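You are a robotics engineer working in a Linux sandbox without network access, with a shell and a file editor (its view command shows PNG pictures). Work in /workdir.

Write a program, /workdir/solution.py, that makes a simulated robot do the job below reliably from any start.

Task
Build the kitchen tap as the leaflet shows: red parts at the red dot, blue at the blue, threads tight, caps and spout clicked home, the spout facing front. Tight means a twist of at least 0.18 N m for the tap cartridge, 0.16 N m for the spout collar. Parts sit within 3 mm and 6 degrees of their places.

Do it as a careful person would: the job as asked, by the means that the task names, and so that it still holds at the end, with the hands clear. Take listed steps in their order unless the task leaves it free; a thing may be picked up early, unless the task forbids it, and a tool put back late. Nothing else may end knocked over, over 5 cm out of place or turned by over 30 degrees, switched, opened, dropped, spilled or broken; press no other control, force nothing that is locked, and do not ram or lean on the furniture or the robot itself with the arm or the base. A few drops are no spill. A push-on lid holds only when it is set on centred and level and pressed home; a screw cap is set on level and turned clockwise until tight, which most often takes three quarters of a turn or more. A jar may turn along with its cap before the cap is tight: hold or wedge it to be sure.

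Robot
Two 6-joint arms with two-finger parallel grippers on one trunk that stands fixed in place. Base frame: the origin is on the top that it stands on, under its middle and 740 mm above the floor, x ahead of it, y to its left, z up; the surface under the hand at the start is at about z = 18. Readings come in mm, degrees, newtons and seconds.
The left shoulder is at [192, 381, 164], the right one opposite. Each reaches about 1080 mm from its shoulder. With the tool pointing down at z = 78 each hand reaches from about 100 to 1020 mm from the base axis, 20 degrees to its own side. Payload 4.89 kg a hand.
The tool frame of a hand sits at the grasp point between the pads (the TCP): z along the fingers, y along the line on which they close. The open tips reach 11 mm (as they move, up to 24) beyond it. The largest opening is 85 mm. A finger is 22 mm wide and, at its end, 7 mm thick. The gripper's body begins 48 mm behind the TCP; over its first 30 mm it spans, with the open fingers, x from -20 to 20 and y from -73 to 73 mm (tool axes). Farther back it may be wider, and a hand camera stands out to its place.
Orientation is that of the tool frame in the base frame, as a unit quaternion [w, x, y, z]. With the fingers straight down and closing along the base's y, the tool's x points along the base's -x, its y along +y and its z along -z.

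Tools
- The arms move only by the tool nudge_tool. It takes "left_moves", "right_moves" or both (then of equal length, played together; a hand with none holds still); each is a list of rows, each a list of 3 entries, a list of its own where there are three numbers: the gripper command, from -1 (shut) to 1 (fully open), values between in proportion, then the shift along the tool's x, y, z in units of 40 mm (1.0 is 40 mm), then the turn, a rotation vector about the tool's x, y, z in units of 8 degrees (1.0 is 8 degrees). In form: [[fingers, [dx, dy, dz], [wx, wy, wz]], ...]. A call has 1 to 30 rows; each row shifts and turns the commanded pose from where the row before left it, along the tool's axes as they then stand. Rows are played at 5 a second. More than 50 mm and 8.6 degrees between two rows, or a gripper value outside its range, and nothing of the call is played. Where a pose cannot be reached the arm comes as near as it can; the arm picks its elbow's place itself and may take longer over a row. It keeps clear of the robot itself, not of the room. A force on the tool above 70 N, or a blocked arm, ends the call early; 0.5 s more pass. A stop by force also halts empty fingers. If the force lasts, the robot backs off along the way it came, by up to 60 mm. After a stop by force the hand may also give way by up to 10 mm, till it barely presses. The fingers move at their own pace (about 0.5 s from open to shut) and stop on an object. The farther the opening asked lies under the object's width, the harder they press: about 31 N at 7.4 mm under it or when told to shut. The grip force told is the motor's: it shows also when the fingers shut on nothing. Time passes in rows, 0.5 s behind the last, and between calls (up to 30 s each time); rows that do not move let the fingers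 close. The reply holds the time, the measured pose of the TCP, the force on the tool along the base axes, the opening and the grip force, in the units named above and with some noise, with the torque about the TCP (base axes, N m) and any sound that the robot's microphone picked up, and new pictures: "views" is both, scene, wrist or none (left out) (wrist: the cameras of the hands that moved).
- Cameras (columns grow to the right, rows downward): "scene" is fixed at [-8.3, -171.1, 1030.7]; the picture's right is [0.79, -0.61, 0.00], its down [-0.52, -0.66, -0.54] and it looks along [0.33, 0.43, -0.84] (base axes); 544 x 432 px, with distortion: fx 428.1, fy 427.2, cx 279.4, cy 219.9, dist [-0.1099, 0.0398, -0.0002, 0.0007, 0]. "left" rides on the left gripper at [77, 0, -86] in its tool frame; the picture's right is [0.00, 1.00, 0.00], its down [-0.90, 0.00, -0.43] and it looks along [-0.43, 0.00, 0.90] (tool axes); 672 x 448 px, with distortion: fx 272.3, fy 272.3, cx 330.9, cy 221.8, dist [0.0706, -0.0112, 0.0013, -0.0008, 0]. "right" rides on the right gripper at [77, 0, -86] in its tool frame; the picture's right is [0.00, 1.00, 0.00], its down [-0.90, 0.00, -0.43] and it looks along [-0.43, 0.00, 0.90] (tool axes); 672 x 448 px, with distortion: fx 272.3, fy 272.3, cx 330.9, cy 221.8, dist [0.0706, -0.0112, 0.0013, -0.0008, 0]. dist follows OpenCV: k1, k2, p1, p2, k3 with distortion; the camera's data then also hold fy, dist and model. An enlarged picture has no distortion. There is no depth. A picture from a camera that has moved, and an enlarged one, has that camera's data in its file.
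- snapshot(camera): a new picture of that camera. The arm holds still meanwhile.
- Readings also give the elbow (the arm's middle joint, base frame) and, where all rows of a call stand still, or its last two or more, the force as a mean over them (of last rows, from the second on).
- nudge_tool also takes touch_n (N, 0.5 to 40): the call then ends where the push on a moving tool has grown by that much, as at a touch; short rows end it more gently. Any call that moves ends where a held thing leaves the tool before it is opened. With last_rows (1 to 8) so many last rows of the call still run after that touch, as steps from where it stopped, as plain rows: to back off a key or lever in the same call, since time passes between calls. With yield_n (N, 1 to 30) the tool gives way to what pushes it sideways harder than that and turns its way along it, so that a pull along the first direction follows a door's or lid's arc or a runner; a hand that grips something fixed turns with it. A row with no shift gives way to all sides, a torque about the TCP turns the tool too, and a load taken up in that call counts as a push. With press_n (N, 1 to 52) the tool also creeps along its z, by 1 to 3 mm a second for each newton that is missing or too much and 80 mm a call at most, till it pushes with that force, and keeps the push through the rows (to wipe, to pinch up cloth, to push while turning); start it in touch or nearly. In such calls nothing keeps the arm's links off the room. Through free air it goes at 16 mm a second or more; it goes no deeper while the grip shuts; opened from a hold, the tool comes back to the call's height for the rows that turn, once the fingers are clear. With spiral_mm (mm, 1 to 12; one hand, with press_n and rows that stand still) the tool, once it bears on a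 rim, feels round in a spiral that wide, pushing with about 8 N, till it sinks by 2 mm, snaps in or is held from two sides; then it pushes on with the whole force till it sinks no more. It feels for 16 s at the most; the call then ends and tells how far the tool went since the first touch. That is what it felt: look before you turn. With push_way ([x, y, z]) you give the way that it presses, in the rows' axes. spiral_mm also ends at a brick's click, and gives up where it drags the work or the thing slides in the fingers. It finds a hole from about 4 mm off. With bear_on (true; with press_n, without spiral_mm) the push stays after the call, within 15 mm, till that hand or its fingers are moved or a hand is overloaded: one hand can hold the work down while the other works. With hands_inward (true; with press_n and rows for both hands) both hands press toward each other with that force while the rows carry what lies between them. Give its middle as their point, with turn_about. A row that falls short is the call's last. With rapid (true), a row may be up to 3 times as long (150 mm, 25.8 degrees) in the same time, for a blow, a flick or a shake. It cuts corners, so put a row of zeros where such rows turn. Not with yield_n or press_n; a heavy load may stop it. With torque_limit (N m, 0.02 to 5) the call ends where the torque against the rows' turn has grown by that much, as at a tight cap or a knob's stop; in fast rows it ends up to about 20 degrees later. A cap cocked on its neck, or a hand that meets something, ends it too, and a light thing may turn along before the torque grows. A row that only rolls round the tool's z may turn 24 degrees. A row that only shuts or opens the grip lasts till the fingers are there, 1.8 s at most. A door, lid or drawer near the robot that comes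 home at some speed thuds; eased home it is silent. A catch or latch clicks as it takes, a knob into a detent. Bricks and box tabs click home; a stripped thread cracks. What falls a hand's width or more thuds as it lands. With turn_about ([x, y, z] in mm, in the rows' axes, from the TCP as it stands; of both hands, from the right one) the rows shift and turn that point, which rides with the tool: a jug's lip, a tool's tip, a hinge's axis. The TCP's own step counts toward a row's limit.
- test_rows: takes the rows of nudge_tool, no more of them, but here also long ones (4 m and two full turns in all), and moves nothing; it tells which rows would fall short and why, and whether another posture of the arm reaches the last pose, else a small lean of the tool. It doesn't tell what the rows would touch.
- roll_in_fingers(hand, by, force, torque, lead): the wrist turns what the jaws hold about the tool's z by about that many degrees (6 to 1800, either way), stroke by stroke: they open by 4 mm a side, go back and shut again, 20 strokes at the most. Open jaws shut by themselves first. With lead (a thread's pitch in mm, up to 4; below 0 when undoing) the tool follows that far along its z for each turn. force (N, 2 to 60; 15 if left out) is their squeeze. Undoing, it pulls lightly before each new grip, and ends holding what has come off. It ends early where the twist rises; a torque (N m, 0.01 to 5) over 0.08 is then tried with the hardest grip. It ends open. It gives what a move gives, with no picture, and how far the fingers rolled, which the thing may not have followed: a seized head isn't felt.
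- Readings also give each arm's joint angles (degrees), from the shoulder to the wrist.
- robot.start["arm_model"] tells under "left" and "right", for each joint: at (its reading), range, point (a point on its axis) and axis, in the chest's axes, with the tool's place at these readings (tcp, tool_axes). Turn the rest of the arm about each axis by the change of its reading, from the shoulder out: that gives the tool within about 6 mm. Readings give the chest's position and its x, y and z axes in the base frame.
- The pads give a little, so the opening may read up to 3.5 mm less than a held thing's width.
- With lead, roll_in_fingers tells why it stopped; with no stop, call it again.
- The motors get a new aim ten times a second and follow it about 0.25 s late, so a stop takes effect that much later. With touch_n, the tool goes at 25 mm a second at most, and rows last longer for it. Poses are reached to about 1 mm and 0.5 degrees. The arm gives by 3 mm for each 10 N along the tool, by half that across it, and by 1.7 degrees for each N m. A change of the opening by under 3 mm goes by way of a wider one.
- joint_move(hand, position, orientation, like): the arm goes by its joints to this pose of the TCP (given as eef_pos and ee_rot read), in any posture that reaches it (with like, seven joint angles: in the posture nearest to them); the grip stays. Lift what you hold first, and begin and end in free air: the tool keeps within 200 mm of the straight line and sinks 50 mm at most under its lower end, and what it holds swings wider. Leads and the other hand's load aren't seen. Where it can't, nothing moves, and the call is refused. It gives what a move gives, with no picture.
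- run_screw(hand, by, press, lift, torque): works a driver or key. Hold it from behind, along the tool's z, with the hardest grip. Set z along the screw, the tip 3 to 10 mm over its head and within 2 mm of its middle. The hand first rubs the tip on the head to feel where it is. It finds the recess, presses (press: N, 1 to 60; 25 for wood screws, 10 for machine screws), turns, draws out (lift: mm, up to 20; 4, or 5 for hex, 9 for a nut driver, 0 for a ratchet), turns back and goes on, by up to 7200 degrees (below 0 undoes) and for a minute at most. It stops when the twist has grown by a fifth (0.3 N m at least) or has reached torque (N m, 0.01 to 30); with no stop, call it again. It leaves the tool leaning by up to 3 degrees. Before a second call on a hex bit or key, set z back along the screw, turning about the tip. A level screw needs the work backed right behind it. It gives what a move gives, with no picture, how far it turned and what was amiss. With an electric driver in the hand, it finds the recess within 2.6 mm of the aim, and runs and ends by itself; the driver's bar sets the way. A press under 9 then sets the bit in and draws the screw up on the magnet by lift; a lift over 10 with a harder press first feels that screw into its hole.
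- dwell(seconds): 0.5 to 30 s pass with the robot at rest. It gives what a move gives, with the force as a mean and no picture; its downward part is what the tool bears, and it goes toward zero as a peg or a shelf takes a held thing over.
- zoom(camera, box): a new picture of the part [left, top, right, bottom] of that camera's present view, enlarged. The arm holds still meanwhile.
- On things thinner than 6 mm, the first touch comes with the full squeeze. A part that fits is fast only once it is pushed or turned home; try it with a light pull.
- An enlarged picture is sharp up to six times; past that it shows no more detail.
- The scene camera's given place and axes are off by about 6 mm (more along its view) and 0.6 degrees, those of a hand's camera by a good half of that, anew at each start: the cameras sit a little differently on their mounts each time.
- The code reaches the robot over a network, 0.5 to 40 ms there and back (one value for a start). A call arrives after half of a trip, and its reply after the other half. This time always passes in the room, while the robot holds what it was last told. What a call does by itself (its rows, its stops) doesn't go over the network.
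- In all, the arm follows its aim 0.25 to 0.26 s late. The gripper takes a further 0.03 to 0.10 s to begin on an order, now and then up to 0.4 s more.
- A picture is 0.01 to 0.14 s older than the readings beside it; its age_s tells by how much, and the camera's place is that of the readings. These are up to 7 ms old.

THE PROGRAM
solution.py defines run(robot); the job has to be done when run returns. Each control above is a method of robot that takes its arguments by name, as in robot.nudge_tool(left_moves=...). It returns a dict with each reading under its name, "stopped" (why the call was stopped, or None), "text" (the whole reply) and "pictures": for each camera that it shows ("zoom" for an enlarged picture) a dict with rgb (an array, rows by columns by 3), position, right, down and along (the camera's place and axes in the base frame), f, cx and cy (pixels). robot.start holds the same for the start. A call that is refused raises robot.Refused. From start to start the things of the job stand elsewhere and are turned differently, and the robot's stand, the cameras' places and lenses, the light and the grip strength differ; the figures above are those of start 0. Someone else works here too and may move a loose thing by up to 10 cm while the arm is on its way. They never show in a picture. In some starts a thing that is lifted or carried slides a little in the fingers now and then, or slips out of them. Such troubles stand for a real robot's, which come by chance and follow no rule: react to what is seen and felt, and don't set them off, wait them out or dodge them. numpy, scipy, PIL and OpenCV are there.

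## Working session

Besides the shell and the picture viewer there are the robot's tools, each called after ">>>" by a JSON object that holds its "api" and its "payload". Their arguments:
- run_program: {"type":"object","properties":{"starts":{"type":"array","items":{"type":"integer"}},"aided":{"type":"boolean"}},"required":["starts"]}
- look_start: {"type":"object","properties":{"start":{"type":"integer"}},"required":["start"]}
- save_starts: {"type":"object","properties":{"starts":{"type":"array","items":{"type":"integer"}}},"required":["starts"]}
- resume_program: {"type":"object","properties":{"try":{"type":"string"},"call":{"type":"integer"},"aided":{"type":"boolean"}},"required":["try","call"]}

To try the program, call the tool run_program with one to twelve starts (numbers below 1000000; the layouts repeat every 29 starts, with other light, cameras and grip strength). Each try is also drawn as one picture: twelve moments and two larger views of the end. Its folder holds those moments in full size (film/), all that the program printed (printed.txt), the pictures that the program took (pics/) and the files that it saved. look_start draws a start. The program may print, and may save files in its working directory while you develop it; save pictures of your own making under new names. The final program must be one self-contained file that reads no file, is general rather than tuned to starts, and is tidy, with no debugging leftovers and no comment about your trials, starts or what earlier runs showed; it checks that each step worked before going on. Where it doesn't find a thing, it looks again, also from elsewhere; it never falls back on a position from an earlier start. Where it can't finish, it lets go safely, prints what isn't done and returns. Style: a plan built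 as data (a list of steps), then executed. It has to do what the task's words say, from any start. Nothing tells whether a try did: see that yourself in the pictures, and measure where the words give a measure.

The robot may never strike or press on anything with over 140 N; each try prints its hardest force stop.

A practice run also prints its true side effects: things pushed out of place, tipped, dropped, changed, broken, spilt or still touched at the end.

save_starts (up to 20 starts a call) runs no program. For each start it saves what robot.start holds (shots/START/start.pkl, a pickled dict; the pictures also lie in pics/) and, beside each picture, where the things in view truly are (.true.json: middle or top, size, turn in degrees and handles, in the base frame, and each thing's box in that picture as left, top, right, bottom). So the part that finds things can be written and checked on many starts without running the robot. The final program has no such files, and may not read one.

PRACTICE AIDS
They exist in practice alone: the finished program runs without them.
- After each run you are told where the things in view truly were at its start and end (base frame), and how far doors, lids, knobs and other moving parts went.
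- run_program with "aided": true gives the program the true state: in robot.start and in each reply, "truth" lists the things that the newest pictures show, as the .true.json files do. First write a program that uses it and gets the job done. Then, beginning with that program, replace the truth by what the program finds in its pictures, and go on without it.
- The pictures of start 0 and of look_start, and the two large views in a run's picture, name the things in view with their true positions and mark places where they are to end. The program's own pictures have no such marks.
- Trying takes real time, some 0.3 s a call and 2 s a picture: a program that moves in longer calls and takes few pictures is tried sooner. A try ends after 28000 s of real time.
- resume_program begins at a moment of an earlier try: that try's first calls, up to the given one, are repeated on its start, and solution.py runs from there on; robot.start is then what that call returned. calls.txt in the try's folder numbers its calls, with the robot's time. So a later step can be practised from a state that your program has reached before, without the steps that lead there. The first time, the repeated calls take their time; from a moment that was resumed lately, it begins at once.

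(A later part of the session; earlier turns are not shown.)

View /workdir/dev/v.png

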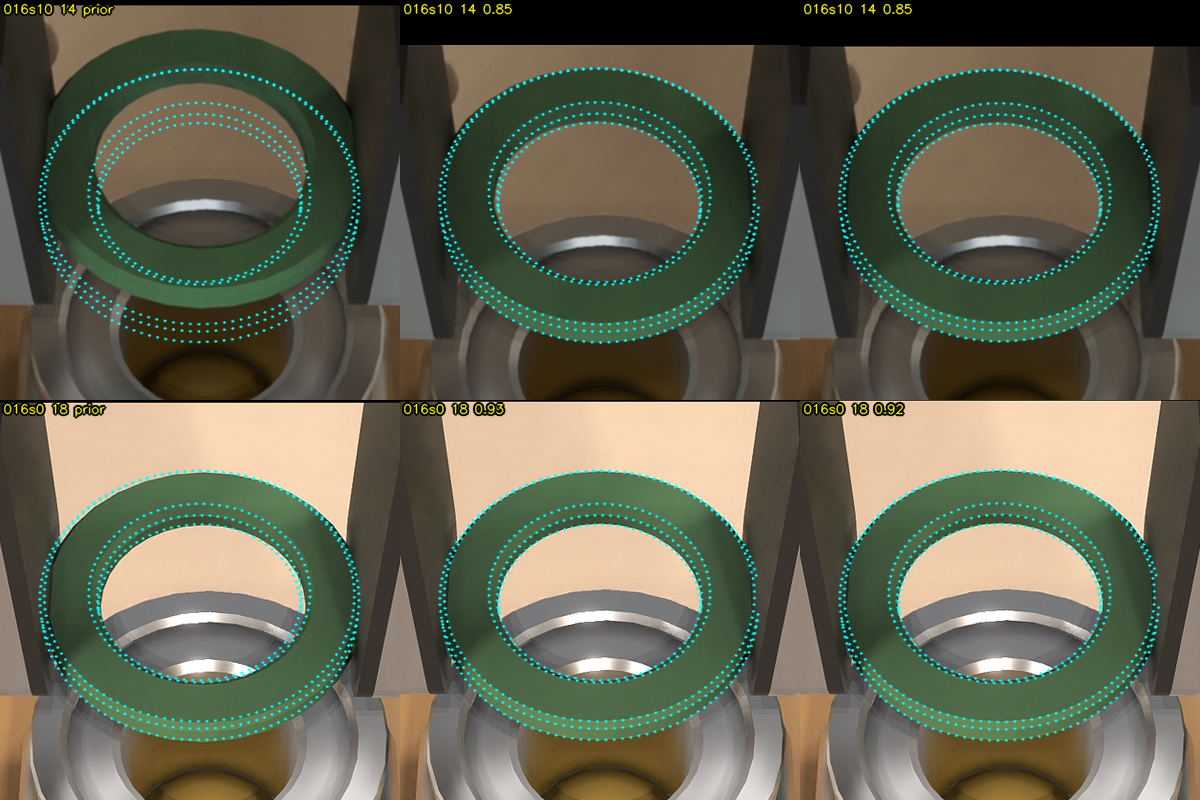

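```bash
cd /workdir; ls; ls dev; wc -l dev/p*.py dev/wrap.py
```

```text
dev
pics
runs
shots
solution.py
start0
__pycache__
cal0.npy
cal0.py
cal1.py
calib.pkl
collect.py
dat.py
ev.py
ev2.py
ev3.py
ev4.py
exhead.py
grid.py
layouts.pkl
m0.png
m1.png
mk.sh
mont.py
p1_base.py
p2_vision.py
p3_arm.py
p4_parts.py
p5_task.py
prof.py
rect.py
rz.py
show.py
t.py
tab.py
v.png
v1.png
wrap.py
  393 dev/p1_base.py
  244 dev/p2_vision.py
  284 dev/p3_arm.py
  236 dev/p4_parts.py
  428 dev/p5_task.py
   20 dev/prof.py
   42 dev/wrap.py
 1647 total
```

```bash
cd /workdir/dev; cat p1_base.py p2_vision.py
```

```text
"""Build the kitchen tap from its loose parts, in the order of the leaflet.

Lengths are in mm, angles in degrees, and poses are 4 x 4 matrices. A part's frame lies in the
middle of its underside, with z up along its axis. Parts are found by matching the edges and
colours of their known shapes to the pictures of the hand cameras.
"""
import re
from collections import Counter, namedtuple
from dataclasses import dataclass
from functools import cache, cached_property
from itertools import islice, product

import cv2
import numpy as np
from scipy.optimize import least_squares
from scipy.spatial.transform import Rotation


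class Trouble(Exception):
    """An action did not work as planned."""


# ---------------------------------------------------------------------------------------------
# Poses
# ---------------------------------------------------------------------------------------------

norm = np.linalg.norm
inverse = np.linalg.inv
UP = np.array([0.0, 0.0, 1.0])
DOWN = np.diag([-1.0, 1.0, -1.0, 1.0])


def pose_of(place=(0, 0, 0), axes=np.eye(3)):
    pose = np.eye(4)
    pose[:3, :3], pose[:3, 3] = axes[:3, :3], place
    return pose


def shift(x=0.0, y=0.0, z=0.0):
    return pose_of((x, y, z))


def turn(x=0.0, y=0.0, z=0.0):
    return pose_of(axes=cv2.Rodrigues(np.radians([x, y, z]))[0])


def origin(pose):
    return pose[:3, 3]


def carry(pose, points):
    return np.asarray(points, float) @ pose[:3, :3].T + origin(pose)


def unit(vectors):
    return vectors / (norm(vectors, axis=-1, keepdims=True) + 1e-12)


def angle_between(a, b):
    return np.degrees(np.arccos(np.clip(unit(a) @ unit(b), -1, 1)))


def heading(vector):
    return np.degrees(np.arctan2(vector[1], vector[0]))


def wrapped(angle, period=360):
    return (angle + period / 2) % period - period / 2


def tilt_of(pose):
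    return angle_between(pose[:3, 2], UP)


def alike(pose, other, distance):
    """Whether two poses are turned much the same way and lie within this distance."""
    change = pose - other
    return abs(change[:3, :3]).max() < 0.1 and norm(origin(change)) < distance


def turn_vector(pose):
    return Rotation.from_matrix(pose[:3, :3]).as_rotvec(degrees=True)


# ---------------------------------------------------------------------------------------------
# Solids, for keeping clear of things
# ---------------------------------------------------------------------------------------------

Solid = namedtuple("Solid", "pose half round")


def box(xs, ys, zs):
    spans = np.array([xs, ys, zs], float)
    return Solid(pose_of(spans.mean(1)), np.ptp(spans, axis=1) / 2, False)


def along(start, end):
    """A pose at start whose z points to end."""
    z = unit(np.subtract(end, start, dtype=float))
    x = unit(np.cross([0, 1, 0] if abs(z[1]) < 0.9 else [1, 0, 0], z))
    return pose_of(start, np.column_stack([x, np.cross(z, x), z]))


def rod(start, end, radius):
    half = norm(np.subtract(end, start)) / 2
    return Solid(along(start, end) @ shift(z=half), np.array([radius, radius, half]), True)


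def post(radius, low, high, x=0.0, y=0.0):
    return rod((x, y, low), (x, y, high), radius)


def placed(pose, solids):
    return [solid._replace(pose=pose @ solid.pose) for solid in solids]


class Obstacles:
    """Signed distances to a set of solids."""

    def __init__(self, solids):
        self.to_local = inverse([solid.pose for solid in solids])[:, :3]
        self.half = np.array([solid.half for solid in solids])[..., None]
        self.round = np.array([solid.round for solid in solids])

    def distances(self, points, which=slice(None)):
        """The distance of each point from each solid, one row for a solid."""
        local = np.abs(self.to_local[which] @ np.vstack([points.T, np.ones(len(points))]))
        is_round = self.round[which]
        local[is_round, 0] = np.hypot(local[is_round, 0], local[is_round, 1])
        local[is_round, 1] = 0
        local -= self.half[which]
        return norm(np.maximum(local, 0), axis=1) + np.minimum(local.max(1), 0)

    def gap(self, balls, enough=30.0):
        """The least distance of these balls (x, y, z, radius) from the solids, up to enough."""
        middle = balls[:, :3].mean(0, keepdims=True)
        reach = (norm(balls[:, :3] - middle, axis=1) + balls[:, 3]).max() + enough
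        near = self.distances(middle)[:, 0] < reach
        if not near.any():
            return enough
        return min(enough, (self.distances(balls[:, :3], near) - balls[:, 3]).min())


def as_balls(points, radius=0.0):
    return np.column_stack([points, np.full(len(points), radius)])


def carry_balls(pose, balls):
    return np.column_stack([carry(pose, balls[:, :3]), balls[:, 3]])


# ---------------------------------------------------------------------------------------------
# Shapes, for recognising things
# ---------------------------------------------------------------------------------------------

TINTS = {  # the logarithms of red over green and of blue over green
    "red": (0.85, -0.2), "blue": (-0.35, 0.45), "green": (-0.3, -0.37), "brass": (0.24, -0.66),
    "chrome": (0.06, -0.09), "board": (0.16, -0.21), "block": (0.31, -0.41), "mat": (-0.2, -0.17)}
COLOURS = list(TINTS)


def half_planes(radius, spacing):
    """Matrices that take (radius, height) to points spread round the z axis."""
    angles = np.linspace(0, 2 * np.pi, max(12, int(2 * np.pi * radius / spacing)), endpoint=False)
    return np.array([[[np.cos(angle), np.sin(angle), 0], UP] for angle in angles])


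def spaced(start, end, count):
    return start + np.outer((np.arange(count) + 0.5) / max(count, 1), end - start)


class Lathe:
    """A body of revolution. Its profile (radius, height) runs up the outside."""

    GRAIN = 0.125

    def __init__(self, profile, colour, pose=np.eye(4), creases=True, outline=True):
        self.profile = np.array(profile, float)
        self.colour, self.outline = COLOURS.index(colour), outline
        self.pose, self.to_local = pose, inverse(pose)
        runs = unit(np.diff(self.profile, axis=0))
        self.normals = np.column_stack([runs[:, 1], -runs[:, 0]])
        self.sharp = ((runs[1:] * runs[:-1]).sum(1) < np.cos(np.radians(32))) & creases
        corners = self.profile
        if norm(corners[0] - corners[-1]) > 0:
            corners = np.vstack([corners, [0, corners[-1, 1]], [0, corners[0, 1]]])
        self.low = np.array([0, corners[:, 1].min() - 1])
        cells = np.round((corners - self.low) / self.GRAIN).astype(np.int32)
        section = cv2.fillPoly(np.zeros(cells.max(0)[::-1] + 8, np.uint8), [cells], 1)
        self.section = cv2.erode(section, np.ones((5, 5))) > 0

    def contains(self, points):
        local = carry(self.to_local, points)
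        rows = ((local[..., 2] - self.low[1]) / self.GRAIN).astype(int)
        columns = (np.hypot(local[..., 0], local[..., 1]) / self.GRAIN).astype(int)
        height, width = self.section.shape
        return self.section[rows.clip(0, height - 1), columns.clip(0, width - 1)]

    @cache
    def rims(self, spacing):
        """Points round each corner of the profile, their tangents, both normals, and if sharp."""
        rims = []
        for k, corner in enumerate(self.profile[1:-1]):
            planes = half_planes(corner[0], spacing)
            rims.append((corner @ planes, np.cross(UP, planes[:, 0]), self.normals[k] @ planes,
                         self.normals[k + 1] @ planes, np.full(len(planes), self.sharp[k])))
        return [np.concatenate(column) for column in zip(*rims)]

    @cache
    def skin(self, spacing):
        """Points spread over the outer surface, and their normals."""
        rings = [(np.zeros((0, 3)), np.zeros((0, 3)))]
        for start, end, normal in zip(self.profile, self.profile[1:], self.normals):
            if norm(end - start) > 2.5 and normal[0] > -0.5:
                for point in spaced(start, end, np.ceil(norm(end - start) / spacing)):
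                    planes = half_planes(point[0], spacing)
                    rings.append((point @ planes, normal @ planes))
        return [np.concatenate(column) for column in zip(*rings)]

    def edges(self, eye, spacing):
        """Points and tangents of the creases and the outline, as seen from eye."""
        eye = carry(self.to_local, eye)
        points, tangents = [np.zeros((0, 3))], [np.zeros((0, 3))]
        if len(self.sharp):
            rim, runs, *normals, sharp = self.rims(spacing)
            below, above = ((normal * (eye - rim)).sum(1) > 0 for normal in normals)
            shown = np.where(sharp, below | above, below ^ above)
            points, tangents = [rim[shown]], [runs[shown]]
        for start, end, (out, up) in zip(self.profile, self.profile[1:], self.normals):
            lean, scale = out * start[0] - up * (eye[2] - start[1]), out * np.hypot(*eye[:2])
            if abs(lean) < abs(scale):
                steps = spaced(start, end, round(norm(end - start) / spacing))
                for side in (-1, 1):
                    angle = np.arctan2(eye[1], eye[0]) + side * np.arccos(lean / scale)
                    plane = np.array([[np.cos(angle), np.sin(angle), 0], UP])
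                    points.append(steps @ plane)
                    tangents.append((0 * steps + [-up, out]) @ plane)
        return carry(self.pose, np.vstack(points)), np.vstack(tangents) @ self.pose[:3, :3].T

    def faces(self, eye, spacing):
        """Points of the surface that is turned towards eye."""
        points, normals = self.skin(spacing)
        facing = (normals * unit(carry(self.to_local, eye) - points)).sum(1)
        return carry(self.pose, points[facing > 0.45])


class Shape:
    """A thing made of bodies of revolution, with simple solids that enclose it."""

    def __init__(self, lathes, solids, period=0):
        self.lathes, self.solids = lathes, solids
        self.colours = {lathe.colour for lathe in lathes if np.ptp(lathe.profile[:, 1]) > 2.5}
        self.period = period  # the least turn about z that leaves it unchanged; 0 if it is round
        rims = [carry(solid.pose, solid.half[1:] * [1, end] @ half_planes(solid.half[1], 6))
                for solid in solids for end in (-1, 1)]
        self.hull = np.vstack(rims)
        self.middle = (self.hull.min(0) + self.hull.max(0)) / 2
        self.radius = norm(self.hull - self.middle, axis=1).max()

    def in_sight(self, points, eye):
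        depths = np.r_[0.7, 1.3, np.arange(2, 14, 1.0), np.linspace(14, 2 * self.radius, 24)]
        rays = points[:, None] + unit(eye - points)[:, None] * depths[:, None]
        return ~np.any([lathe.contains(rays).any(1) for lathe in self.lathes], axis=0)

    def edges(self, eye, spacing):
        found = [lathe.edges(eye, spacing) for lathe in self.lathes if lathe.outline]
        points, tangents = (np.vstack(column) for column in zip(*found))
        shown = self.in_sight(points, eye)
        return points[shown], tangents[shown]

    def faces(self, eye, spacing):
        found = [lathe.faces(eye, spacing) for lathe in self.lathes]
        colours = np.repeat([lathe.colour for lathe in self.lathes], [len(f) for f in found])
        points = np.vstack(found)
        shown = self.in_sight(points, eye)
        return points[shown], colours[shown]


def washer_shape():
    profile = [(15.4, 0), (15.9, 0.5), (15.9, 2.5), (15.4, 3), (11, 3), (10.2, 2.2), (10.2, 0.8),
               (11, 0), (15.4, 0)]
    return Shape([Lathe(profile, "green")], [post(16, 0, 3)])


def cartridge_shape(colour):
    lathes = [Lathe([(0, 0), (8, 0), (9.6, 1.6), (9.6, 12.3), (0, 12.3)], colour),
              Lathe([(9.7, 12.3), (9.7, 20)], "brass"),
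              Lathe([(9.7, 20), (15, 20), (15, 22), (12.4, 22)], "brass"),
              Lathe([(12.4, 22), (12.4, 33)], "brass", outline=False),
              Lathe([(0, 33), (11.5, 33), (11.5, 42), (10.5, 43), (4, 43)], colour),
              Lathe([(4, 43), (4, 74.8), (2.8, 76), (0, 76)], "brass")]
    return Shape(lathes, [post(10, 0, 20), post(15, 20, 22), post(13.5, 22, 33),
                          post(11.5, 33, 43), post(4, 43, 76)])


def shroud_shape():
    profile = [(16.5, 0), (19.5, 0), (19.5, 17), (18.7, 20.5), (17.1, 23.2), (13.7, 25.7), (10, 26.6),
               (5.4, 26.6), (4.5, 25.7), (4.5, 23), (16.5, 22.4), (16.5, 0)]
    return Shape([Lathe(profile, "chrome")], [post(19.5, 0, 21), post(17, 21, 26.4)])


def handle_shape():
    hub = [(4.6, 0), (10.5, 0), (10.5, 15.2), (9.8, 16), (4.7, 16), (4.6, 0)]
    spoke = [(4.5, 10.5), (4, 19), (6.1, 23), (6.1, 26), (3.5, 29), (0, 29)]
    ends = [(29, 0, 9), (0, 29, 9), (-29, 0, 9), (0, -29, 9)]
    spokes = [Lathe(spoke, "chrome", along((0, 0, 9), end), creases=False) for end in ends]
    solids = [solid for lathe in spokes
              for solid in placed(lathe.pose, [post(4.5, 10, 21), post(6, 21, 28.5)])]
    return Shape([Lathe(hub, "chrome")] + spokes, [post(10.5, 0, 16)] + solids, period=90)


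def cap_shape(colour):
    button = [(0, 2.5), (10.3, 2.5), (10.3, 11.9), (9.8, 11.9), (9.8, 15), (5.5, 16.5), (0, 17)]
    lathes = [Lathe([(0, 0), (10.3, 0), (10.3, 2.5)], "chrome"), Lathe(button, colour)]
    return Shape(lathes, [post(10.4, 0, 15), post(6, 15, 17)])


def collar_shape():
    profile = [(17, 0), (21.4, 0), (21.4, 17.2), (20.7, 18), (11.2, 18), (9.6, 16.5), (9.6, 14.5),
               (17, 14.5), (17, 0)]
    return Shape([Lathe(profile, "chrome")], [post(21.5, 0, 18)])


ARCH_HEIGHT, ARCH_RADIUS, PLUG_LENGTH = 126.0, 60.0, 34.0


def on_arch(angle):
    """The pose on the spout's centre line this far round its bend, with z along the tube."""
    return shift(ARCH_RADIUS, 0, ARCH_HEIGHT) @ turn(y=angle) @ shift(-ARCH_RADIUS)


def spout_shape():
    """The spout's frame lies under the bead above its plug, with x towards the outlet."""
    outlet = 2 * ARCH_RADIUS
    line = [(0, 0, 10), (0, 0, 48), (0, 0, 86)]
    line += [origin(on_arch(angle)) for angle in range(0, 181, 15)] + [(outlet, 0, 119)]
    pieces = list(zip(line, line[1:]))
    lathes = [Lathe([(10.2, 0), (10.2, norm(np.subtract(b, a)))], "chrome", along(a, b))
              for a, b in pieces]
    lathes += [Lathe([(0, 0), (13.7, 0), (13.7, 2), (11.1, 9), (0, 9)], "chrome"),
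               Lathe([(0, 102.7), (12.2, 102.7), (12.2, 119), (0, 119)], "chrome", shift(outlet))]
    solids = [rod(a, b, 11.5) for a, b in pieces]
    solids += [post(9.2, -PLUG_LENGTH, 0), post(14, 0, 10), post(13, 100, 119, outlet)]
    return Shape(lathes, solids, period=360)


# ---------------------------------------------------------------------------------------------
# The work station, in the tap's frame: on the bench under the middle port, x to the back
# ---------------------------------------------------------------------------------------------

BOARD_HALF, BOARD_TOP = np.array([150.0, 240.0]), 26.0
PORT_OFFSET, DOT_OFFSET, DOT_RADIUS, DOT_TOP = 85.0, 41.0, 11.0, 56.0
PORT_TOP, THREAD_TOP = 101.6, 108.0
WASHER_PEGS, WASHER_PEG_TOP = [(-115, 195), (-115, -195)], 35.0
SMALL_PEGS = [(-115, 125), (-115, -45), (-115, -125), (110, 195)]
BOARD_HOLES = [(-40, 195), (-40, -195)]
SPOUT_HOLDER = np.array([109.0, -209.0, 38.0])


def dot_shape(colour):
    profile = [(DOT_RADIUS, -0.1), (DOT_RADIUS, 0), (0, 0)]
    return Shape([Lathe(profile, colour)], [post(DOT_RADIUS, -0.1, 0)])


def thread_shape():
    profile = [(15.6, -0.1), (15.6, 0), (10.9, 0), (9.55, -1.7), (9.55, -3), (15.6, -0.1)]
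    return Shape([Lathe(profile, "brass")], [post(15.6, -3, 0)])


LANDMARKS = [(dot_shape("red"), (-DOT_OFFSET, PORT_OFFSET, DOT_TOP)),
             (dot_shape("blue"), (-DOT_OFFSET, -PORT_OFFSET, DOT_TOP)),
             (thread_shape(), (0, 0, THREAD_TOP))]

BENCH = [box((-2000, 2000), (-2000, 2000), (-100, 0))]
BOARD = [box((-150, 150), (-240, 240), (0, BOARD_TOP))]
WASHER_SEATS = [post(12.5, BOARD_TOP, WASHER_PEG_TOP, *peg) for peg in WASHER_PEGS]
PEGS = ([post(9.5, BOARD_TOP, 38, *peg) for peg in WASHER_PEGS]
        + [post(3.7, BOARD_TOP, 33, *peg) for peg in SMALL_PEGS])
HOLDER = [post(20, BOARD_TOP, SPOUT_HOLDER[2], *SPOUT_HOLDER[:2])]
BLOCK = [box((-55, 55), (-125, 125), (BOARD_TOP, DOT_TOP))]
DECK = [box((-27, 27), (-113, 113), (DOT_TOP, 77))]
SIDE_PORTS = [post(21, 77, PORT_TOP, 0, side * PORT_OFFSET) for side in (-1, 1)]
MIDDLE_PORT = [post(22, 77, 94), post(16.7, 94, THREAD_TOP)]
BOLTS = [post(6, DOT_TOP, 63, x, y) for x in (-43, 43) for y in (-111, 111)]
LEAFLET = placed(shift(158) @ turn(y=24), [box((0, 300), (-1000, 300), (-50, 310))])
RACK = [box((-150, 150), (-900, -300), (0, 18))]
ON_RACK = ([box((-150, 150), (-900, -380), (18, 60))]
           + [post(21, 18, 103, x, -335) for x in (-115, -40, 35, 110)])
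SUPPORTS = BENCH + RACK + BOARD + WASHER_SEATS + BLOCK + DECK
UPRIGHTS = HOLDER + SIDE_PORTS + MIDDLE_PORT + BOLTS + LEAFLET + ON_RACK
FIXTURES = SUPPORTS + UPRIGHTS + PEGS
FLOORS = np.array([solid.pose[2, 3] + solid.half[2] for solid in SUPPORTS])
USUAL_FLOORS = FLOORS[FLOORS < DOT_TOP]


# ---------------------------------------------------------------------------------------------
# Finding shapes in pictures
# ---------------------------------------------------------------------------------------------

DIRECTIONS = 12
Sketch = namedtuple("Sketch", "edges tangents faces colours share")


class View:
    """An enlarged picture from a hand camera."""

    def __init__(self, picture, tool, mount, arm_solids):
        self.rgb = cv2.GaussianBlur(picture["rgb"].astype(np.float32), (0, 0), 1.0)
        self.size = np.array(self.rgb.shape[1::-1])
        self.focal, self.centre = picture["f"], np.array([picture["cx"], picture["cy"]]) - 0.5
        self.tool, self.camera, self.arm_solids = tool, tool @ mount, arm_solids

    @property
    def eye(self):
        return origin(self.camera)

    def project(self, points):
        local = (points - self.eye) @ self.camera[:3, :3]
        return local[..., :2] / np.maximum(local[..., 2:], 1) * self.focal + self.centre

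    def on_level(self, pixels, height):
        """The points at this height that are seen at these pixels."""
        rays = np.column_stack([(pixels - self.centre) / self.focal, np.ones(len(pixels))])
        rays = rays @ self.camera[:3, :3].T
        return self.eye + rays * (height - self.eye[2]) / rays[:, 2:]

    def frames(self, points):
        pixels = self.project(points)
        return np.all((pixels > 0) & (pixels < self.size - 1), axis=-1)

    def sample(self, layers, which, pixels):
        columns, rows = np.moveaxis(np.clip(pixels + 0.5, 0, self.size - 1).astype(int), -1, 0)
        return layers[which, rows, columns]

    @cached_property
    def tints(self):
        levels = np.log(self.rgb + 8)
        return np.array([levels[..., 0], levels[..., 2]]) - levels[..., 1]

    @cached_property
    def colour_shares(self):
        """For each known colour, how surely each pixel has it."""
        known = np.array(list(TINTS.values()), np.float32)[..., None, None]
        misfit = ((self.tints - known) ** 2).sum(1) / 0.012
        weights = np.exp(misfit.min(0) - misfit)
        return weights / weights.sum(0)

    @cached_property
    def edge_distances(self):
        """By direction, row and column: the distances to the nearest faint and strong edge."""
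        levels = 500 * np.log(self.rgb + 80)
        across, down = (cv2.Sobel(levels, -1, *order).astype(np.int16) for order in ((1, 0), (0, 1)))
        least = max(20, 2.2 * np.percentile(np.hypot(across, down).max(2), 35))
        direction = np.angle(((down - 1j * across) ** 2).sum(2)) / (2 * np.pi) * DIRECTIONS
        distances = np.empty((DIRECTIONS, *direction.shape, 2), np.float16)
        for kind, limit in enumerate((least, 75)):
            edges = np.nonzero(cv2.Canny(across, down, limit, 1.7 * limit, L2gradient=True))
            for k in range(DIRECTIONS):
                blank = np.ones(direction.shape, np.uint8)
                blank[edges] = np.abs(wrapped(direction[edges] - k, DIRECTIONS)) > 1.2
                distances[k, ..., kind] = cv2.distanceTransform(blank, cv2.DIST_L2, 5).clip(0, 999)
        return distances

    def sees(self, points, blockers):
        """Which points are in the picture, with none of the blockers in front of them."""
        shown = self.frames(points)
        if shown.any():
            middle = points.mean(0)
            depths = np.geomspace(1, norm(self.eye - middle), 60)
            line = middle + np.outer(depths, unit(self.eye - middle))
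            near = blockers.distances(line) < norm(points - middle, axis=1).max()
            if near.any():
                rays = points[:, None] + unit(self.eye - points)[:, None] * depths[near.any(0), None]
                inside = blockers.distances(rays.reshape(-1, 3), near.any(1)).min(0) < -0.8
                shown &= ~inside.reshape(rays.shape[:2]).any(1)
        return shown

    def sketch(self, shape, pose, blockers=None, detail=14):
        """What this view would show of the shape, in the shape's frame."""
        eye, spacing = carry(inverse(pose), self.eye), min(shape.radius / detail, 40 / detail)
        edges, tangents = shape.edges(eye, spacing)
        faces, colours = shape.faces(eye, 2.5 * spacing)
        shown = np.ones(len(edges) + len(faces), bool)
        if blockers is not None:
            shown = self.sees(carry(pose, np.vstack([edges, faces])), Obstacles(blockers + self.arm_solids))
        on_edge, on_face = np.split(shown, [len(edges)])
        return Sketch(edges[on_edge], tangents[on_edge], faces[on_face], colours[on_face], on_edge.mean())

    def agreement(self, sketch, poses, tolerance):
        """How well edges and colours agree with the picture, from 0 to 1, for each pose."""
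        if len(sketch.edges) < 8 or not len(sketch.faces):
            return np.zeros((2, len(poses)))
        edges, ahead, faces = (self.project(points @ poses[:, :3, :3].swapaxes(1, 2) + poses[:, None, :3, 3])
                               for points in (sketch.edges, sketch.edges + sketch.tangents, sketch.faces))
        runs = ahead - edges
        direction = np.round(np.arctan2(runs[..., 1], runs[..., 0]) / np.pi * DIRECTIONS).astype(int)
        reach = max(1.2, tolerance * self.focal / norm(origin(poses[0]) - self.eye))
        misses = self.sample(self.edge_distances, direction % DIRECTIONS, edges).astype(np.float32)
        return np.array([(1 / (1 + (misses / reach) ** 2)).mean((1, 2)),
                         self.sample(self.colour_shares, sketch.colours, faces).mean(1)])


Match = namedtuple("Match", "score pose")


def best_of(matches):
    return max(matches, key=lambda match: match.score, default=Match(-np.inf, None))


def varied(shape, pose, changes, axes, floor):
    """The pose shifted and turned about the shape's middle, set down on the floor if there is one."""
    turns = Rotation.from_rotvec(changes[:, 3:] @ axes.T, degrees=True).as_matrix()
    poses = np.tile(pose, (len(changes), 1, 1))
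    poses[:, :3, :3] = turns @ pose[:3, :3]
    poses[:, :3, 3] = carry(pose, shape.middle) - poses[:, :3, :3] @ shape.middle
    if floor is not None:
        poses[:, 2, 3] = floor - (poses[:, 2, :3] @ shape.hull.T).min(1)
    poses[:, :3, 3] += changes[:, :3] @ axes.T
    return poses


def mismatch(shape, pose, other):
    """How far the shape's axis in one pose is from its axis in the other, at the worse end."""
    ends = shape.middle + np.outer([-1, 1], UP) * shape.radius
    return norm(carry(pose, ends) - carry(other, ends), axis=1).max()


def rate(views, shape, pose, blockers):
    """How well the pictures show the shape in this pose, from 0 to 1."""
    sketches = [view.sketch(shape, pose, blockers) for view in views]
    edges, colours = sum(sketch.share * view.agreement(sketch, pose[None], 0.6)[:, 0]
                         for view, sketch in zip(views, sketches))
    seen = max(0.3, sum(sketch.share for sketch in sketches))
    return edges / seen * min(1, 0.3 + 2 * colours / seen)


def fit(views, shape, pose, spread, blockers, axes=np.eye(3), floor=None, rounds=16):
    """The best match near a pose that may be off by spread: three shifts, then three turns."""
    random = np.random.default_rng(0)
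    best, scatter = np.zeros((1, 6)), np.diag(spread)
    for k, tolerance in enumerate(np.geomspace(0.6 * max(*spread[:3], 1), 0.15, rounds)):
        if k % 3 == 0:
            sketches = [view.sketch(shape, varied(shape, pose, best, axes, floor)[0], blockers)
                        for view in views]
        changes = best + random.normal(size=(120, len(scatter))) @ scatter
        poses = varied(shape, pose, changes, axes, floor)
        weights = np.array([1, min(0.6, tolerance / 4)])
        scores = sum(sketch.share * weights @ view.agreement(sketch, poses, tolerance)
                     for view, sketch in zip(views, sketches))
        scores -= 0.003 * ((changes / np.maximum(spread, 1e-6)) ** 2).sum(1)
        leaders = changes[np.argsort(-scores)[:14]]
        best, scatter = leaders.mean(0, keepdims=True), (leaders - best) / np.sqrt(len(leaders))
    pose = varied(shape, pose, best, axes, floor)[0]
    return Match(rate(views, shape, pose, blockers), pose)


def likely_pixels(view, shape):
    """A grid of the pixels that have the shape's colours and edges of all directions near them."""
    per_mm = view.focal / view.eye[2]
    stride, reach = max(1, round(2.2 * per_mm)), shape.radius * per_mm
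    likely = view.edge_distances[:, ::stride, ::stride, 0].max(0) < 1.1 * reach
    for colour in shape.colours:
        share = view.colour_shares[colour, ::stride, ::stride]
        likely &= cv2.GaussianBlur(share, (0, 0), reach / stride / 2.5) > 0.1 / len(shape.colours)
    return np.argwhere(likely)[:, ::-1] * stride


def scan(view, shape, rests, floors, station):
    """Rough matches for the shape lying, turned like one of the rests, on one of the floors."""
    pixels = likely_pixels(view, shape)
    for rest, floor in product(rests, floors):
        pose = varied(shape, rest, np.zeros((1, 6)), np.eye(3), floor)[0]
        middle = carry(pose, shape.middle)
        places = view.on_level(pixels, middle[2])
        places = places[station.may_rest(places, floor)]
        for tile in np.unique(places // 70, axis=0):
            near = places[np.all(places // 70 == tile, axis=1)]
            poses = np.tile(pose, (len(near), 1, 1))
            poses[:, :3, 3] += near - middle
            edges, colours = view.agreement(view.sketch(shape, poses.mean(0), detail=8), poses, 2.0)
            scores = edges * np.minimum(1, 0.3 + colours)
            for k in np.argsort(-scores)[:40]:
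                yield Match(scores[k], poses[k]), floor


def search(views, shape, rests, floors, station, most):
    """The best matches of the shape anywhere in the views, in different poses."""
    rough = [found for view in views for found in scan(view, shape, rests, floors, station)]
    matches, tried = [], []
    for match, floor in sorted(rough, key=lambda found: -found[0].score):
        if len(tried) == most or match.score < 0.3:
            break
        if all(mismatch(shape, match.pose, other) > shape.radius / 2 for other in tried):
            tried.append(match.pose)
            seen_in = [view for view in views if view.frames(carry(match.pose, shape.middle))]
            sway = 0 if abs(match.pose[2, 2]) == 1 else 6
            matches.append(fit(seen_in or views, shape, match.pose, (2.5, 2.5, 0, sway, sway, 6),
                               station.solids(), floor=floor, rounds=12))
    return sorted(matches, key=lambda match: -match.score)


def spots(view, colour, height):
    """Where the patches of a colour lie, if they are at this height."""
    mask = (view.colour_shares[COLOURS.index(colour)] > 0.5).astype(np.uint8)
    _, _, stats, centres = cv2.connectedComponentsWithStats(mask)
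    places = view.on_level(centres[1:], height)
    areas = stats[1:, cv2.CC_STAT_AREA] * ((view.eye[2] - height) / view.focal) ** 2
    return places[(areas > 150) & (areas < 2500)]


def spot_tap(view):
    """The rough pose of the tap, from its two dots and the brass thread behind them, or None."""
    found = []
    for red, blue, thread in product(spots(view, "red", DOT_TOP), spots(view, "blue", DOT_TOP),
                                     spots(view, "brass", THREAD_TOP - 5)):
        tap = shift(*(red + blue) / 2) @ turn(z=heading(red - blue) - 90) @ shift(DOT_OFFSET, 0, -DOT_TOP)
        misfit = abs(norm(red - blue) - 2 * PORT_OFFSET) + norm((thread - origin(tap))[:2])
        found.append(Match(-misfit, tap))
    best = best_of(found)
    return best.pose if best.score > -18 else None


def solve_mount(sightings, mount, tap):
    """The camera's pose on the hand and the tap's pose that explain (tool, landmark, ray) best."""
    def corrected(values):
        return (mount @ shift(*values[:3]) @ turn(*values[3:6]),
                tap @ shift(*values[6:9]) @ turn(z=values[9]))

    def misses(values):
        new_mount, new_tap = corrected(values)
        seen = [(carry(inverse(tool @ new_mount) @ new_tap, place), ray) for tool, place, ray in sightings]
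        return np.array([point[:2] - ray * point[2] for point, ray in seen])

    likely = np.array([6, 6, 6, 0.6, 0.6, 0.6, 30, 30, 2, 5])
    values = least_squares(lambda v: np.r_[misses(v).ravel() / 0.15, v / likely], np.zeros(10),
                           loss="soft_l1").x
    return *corrected(values), norm(misses(values), axis=1)
```

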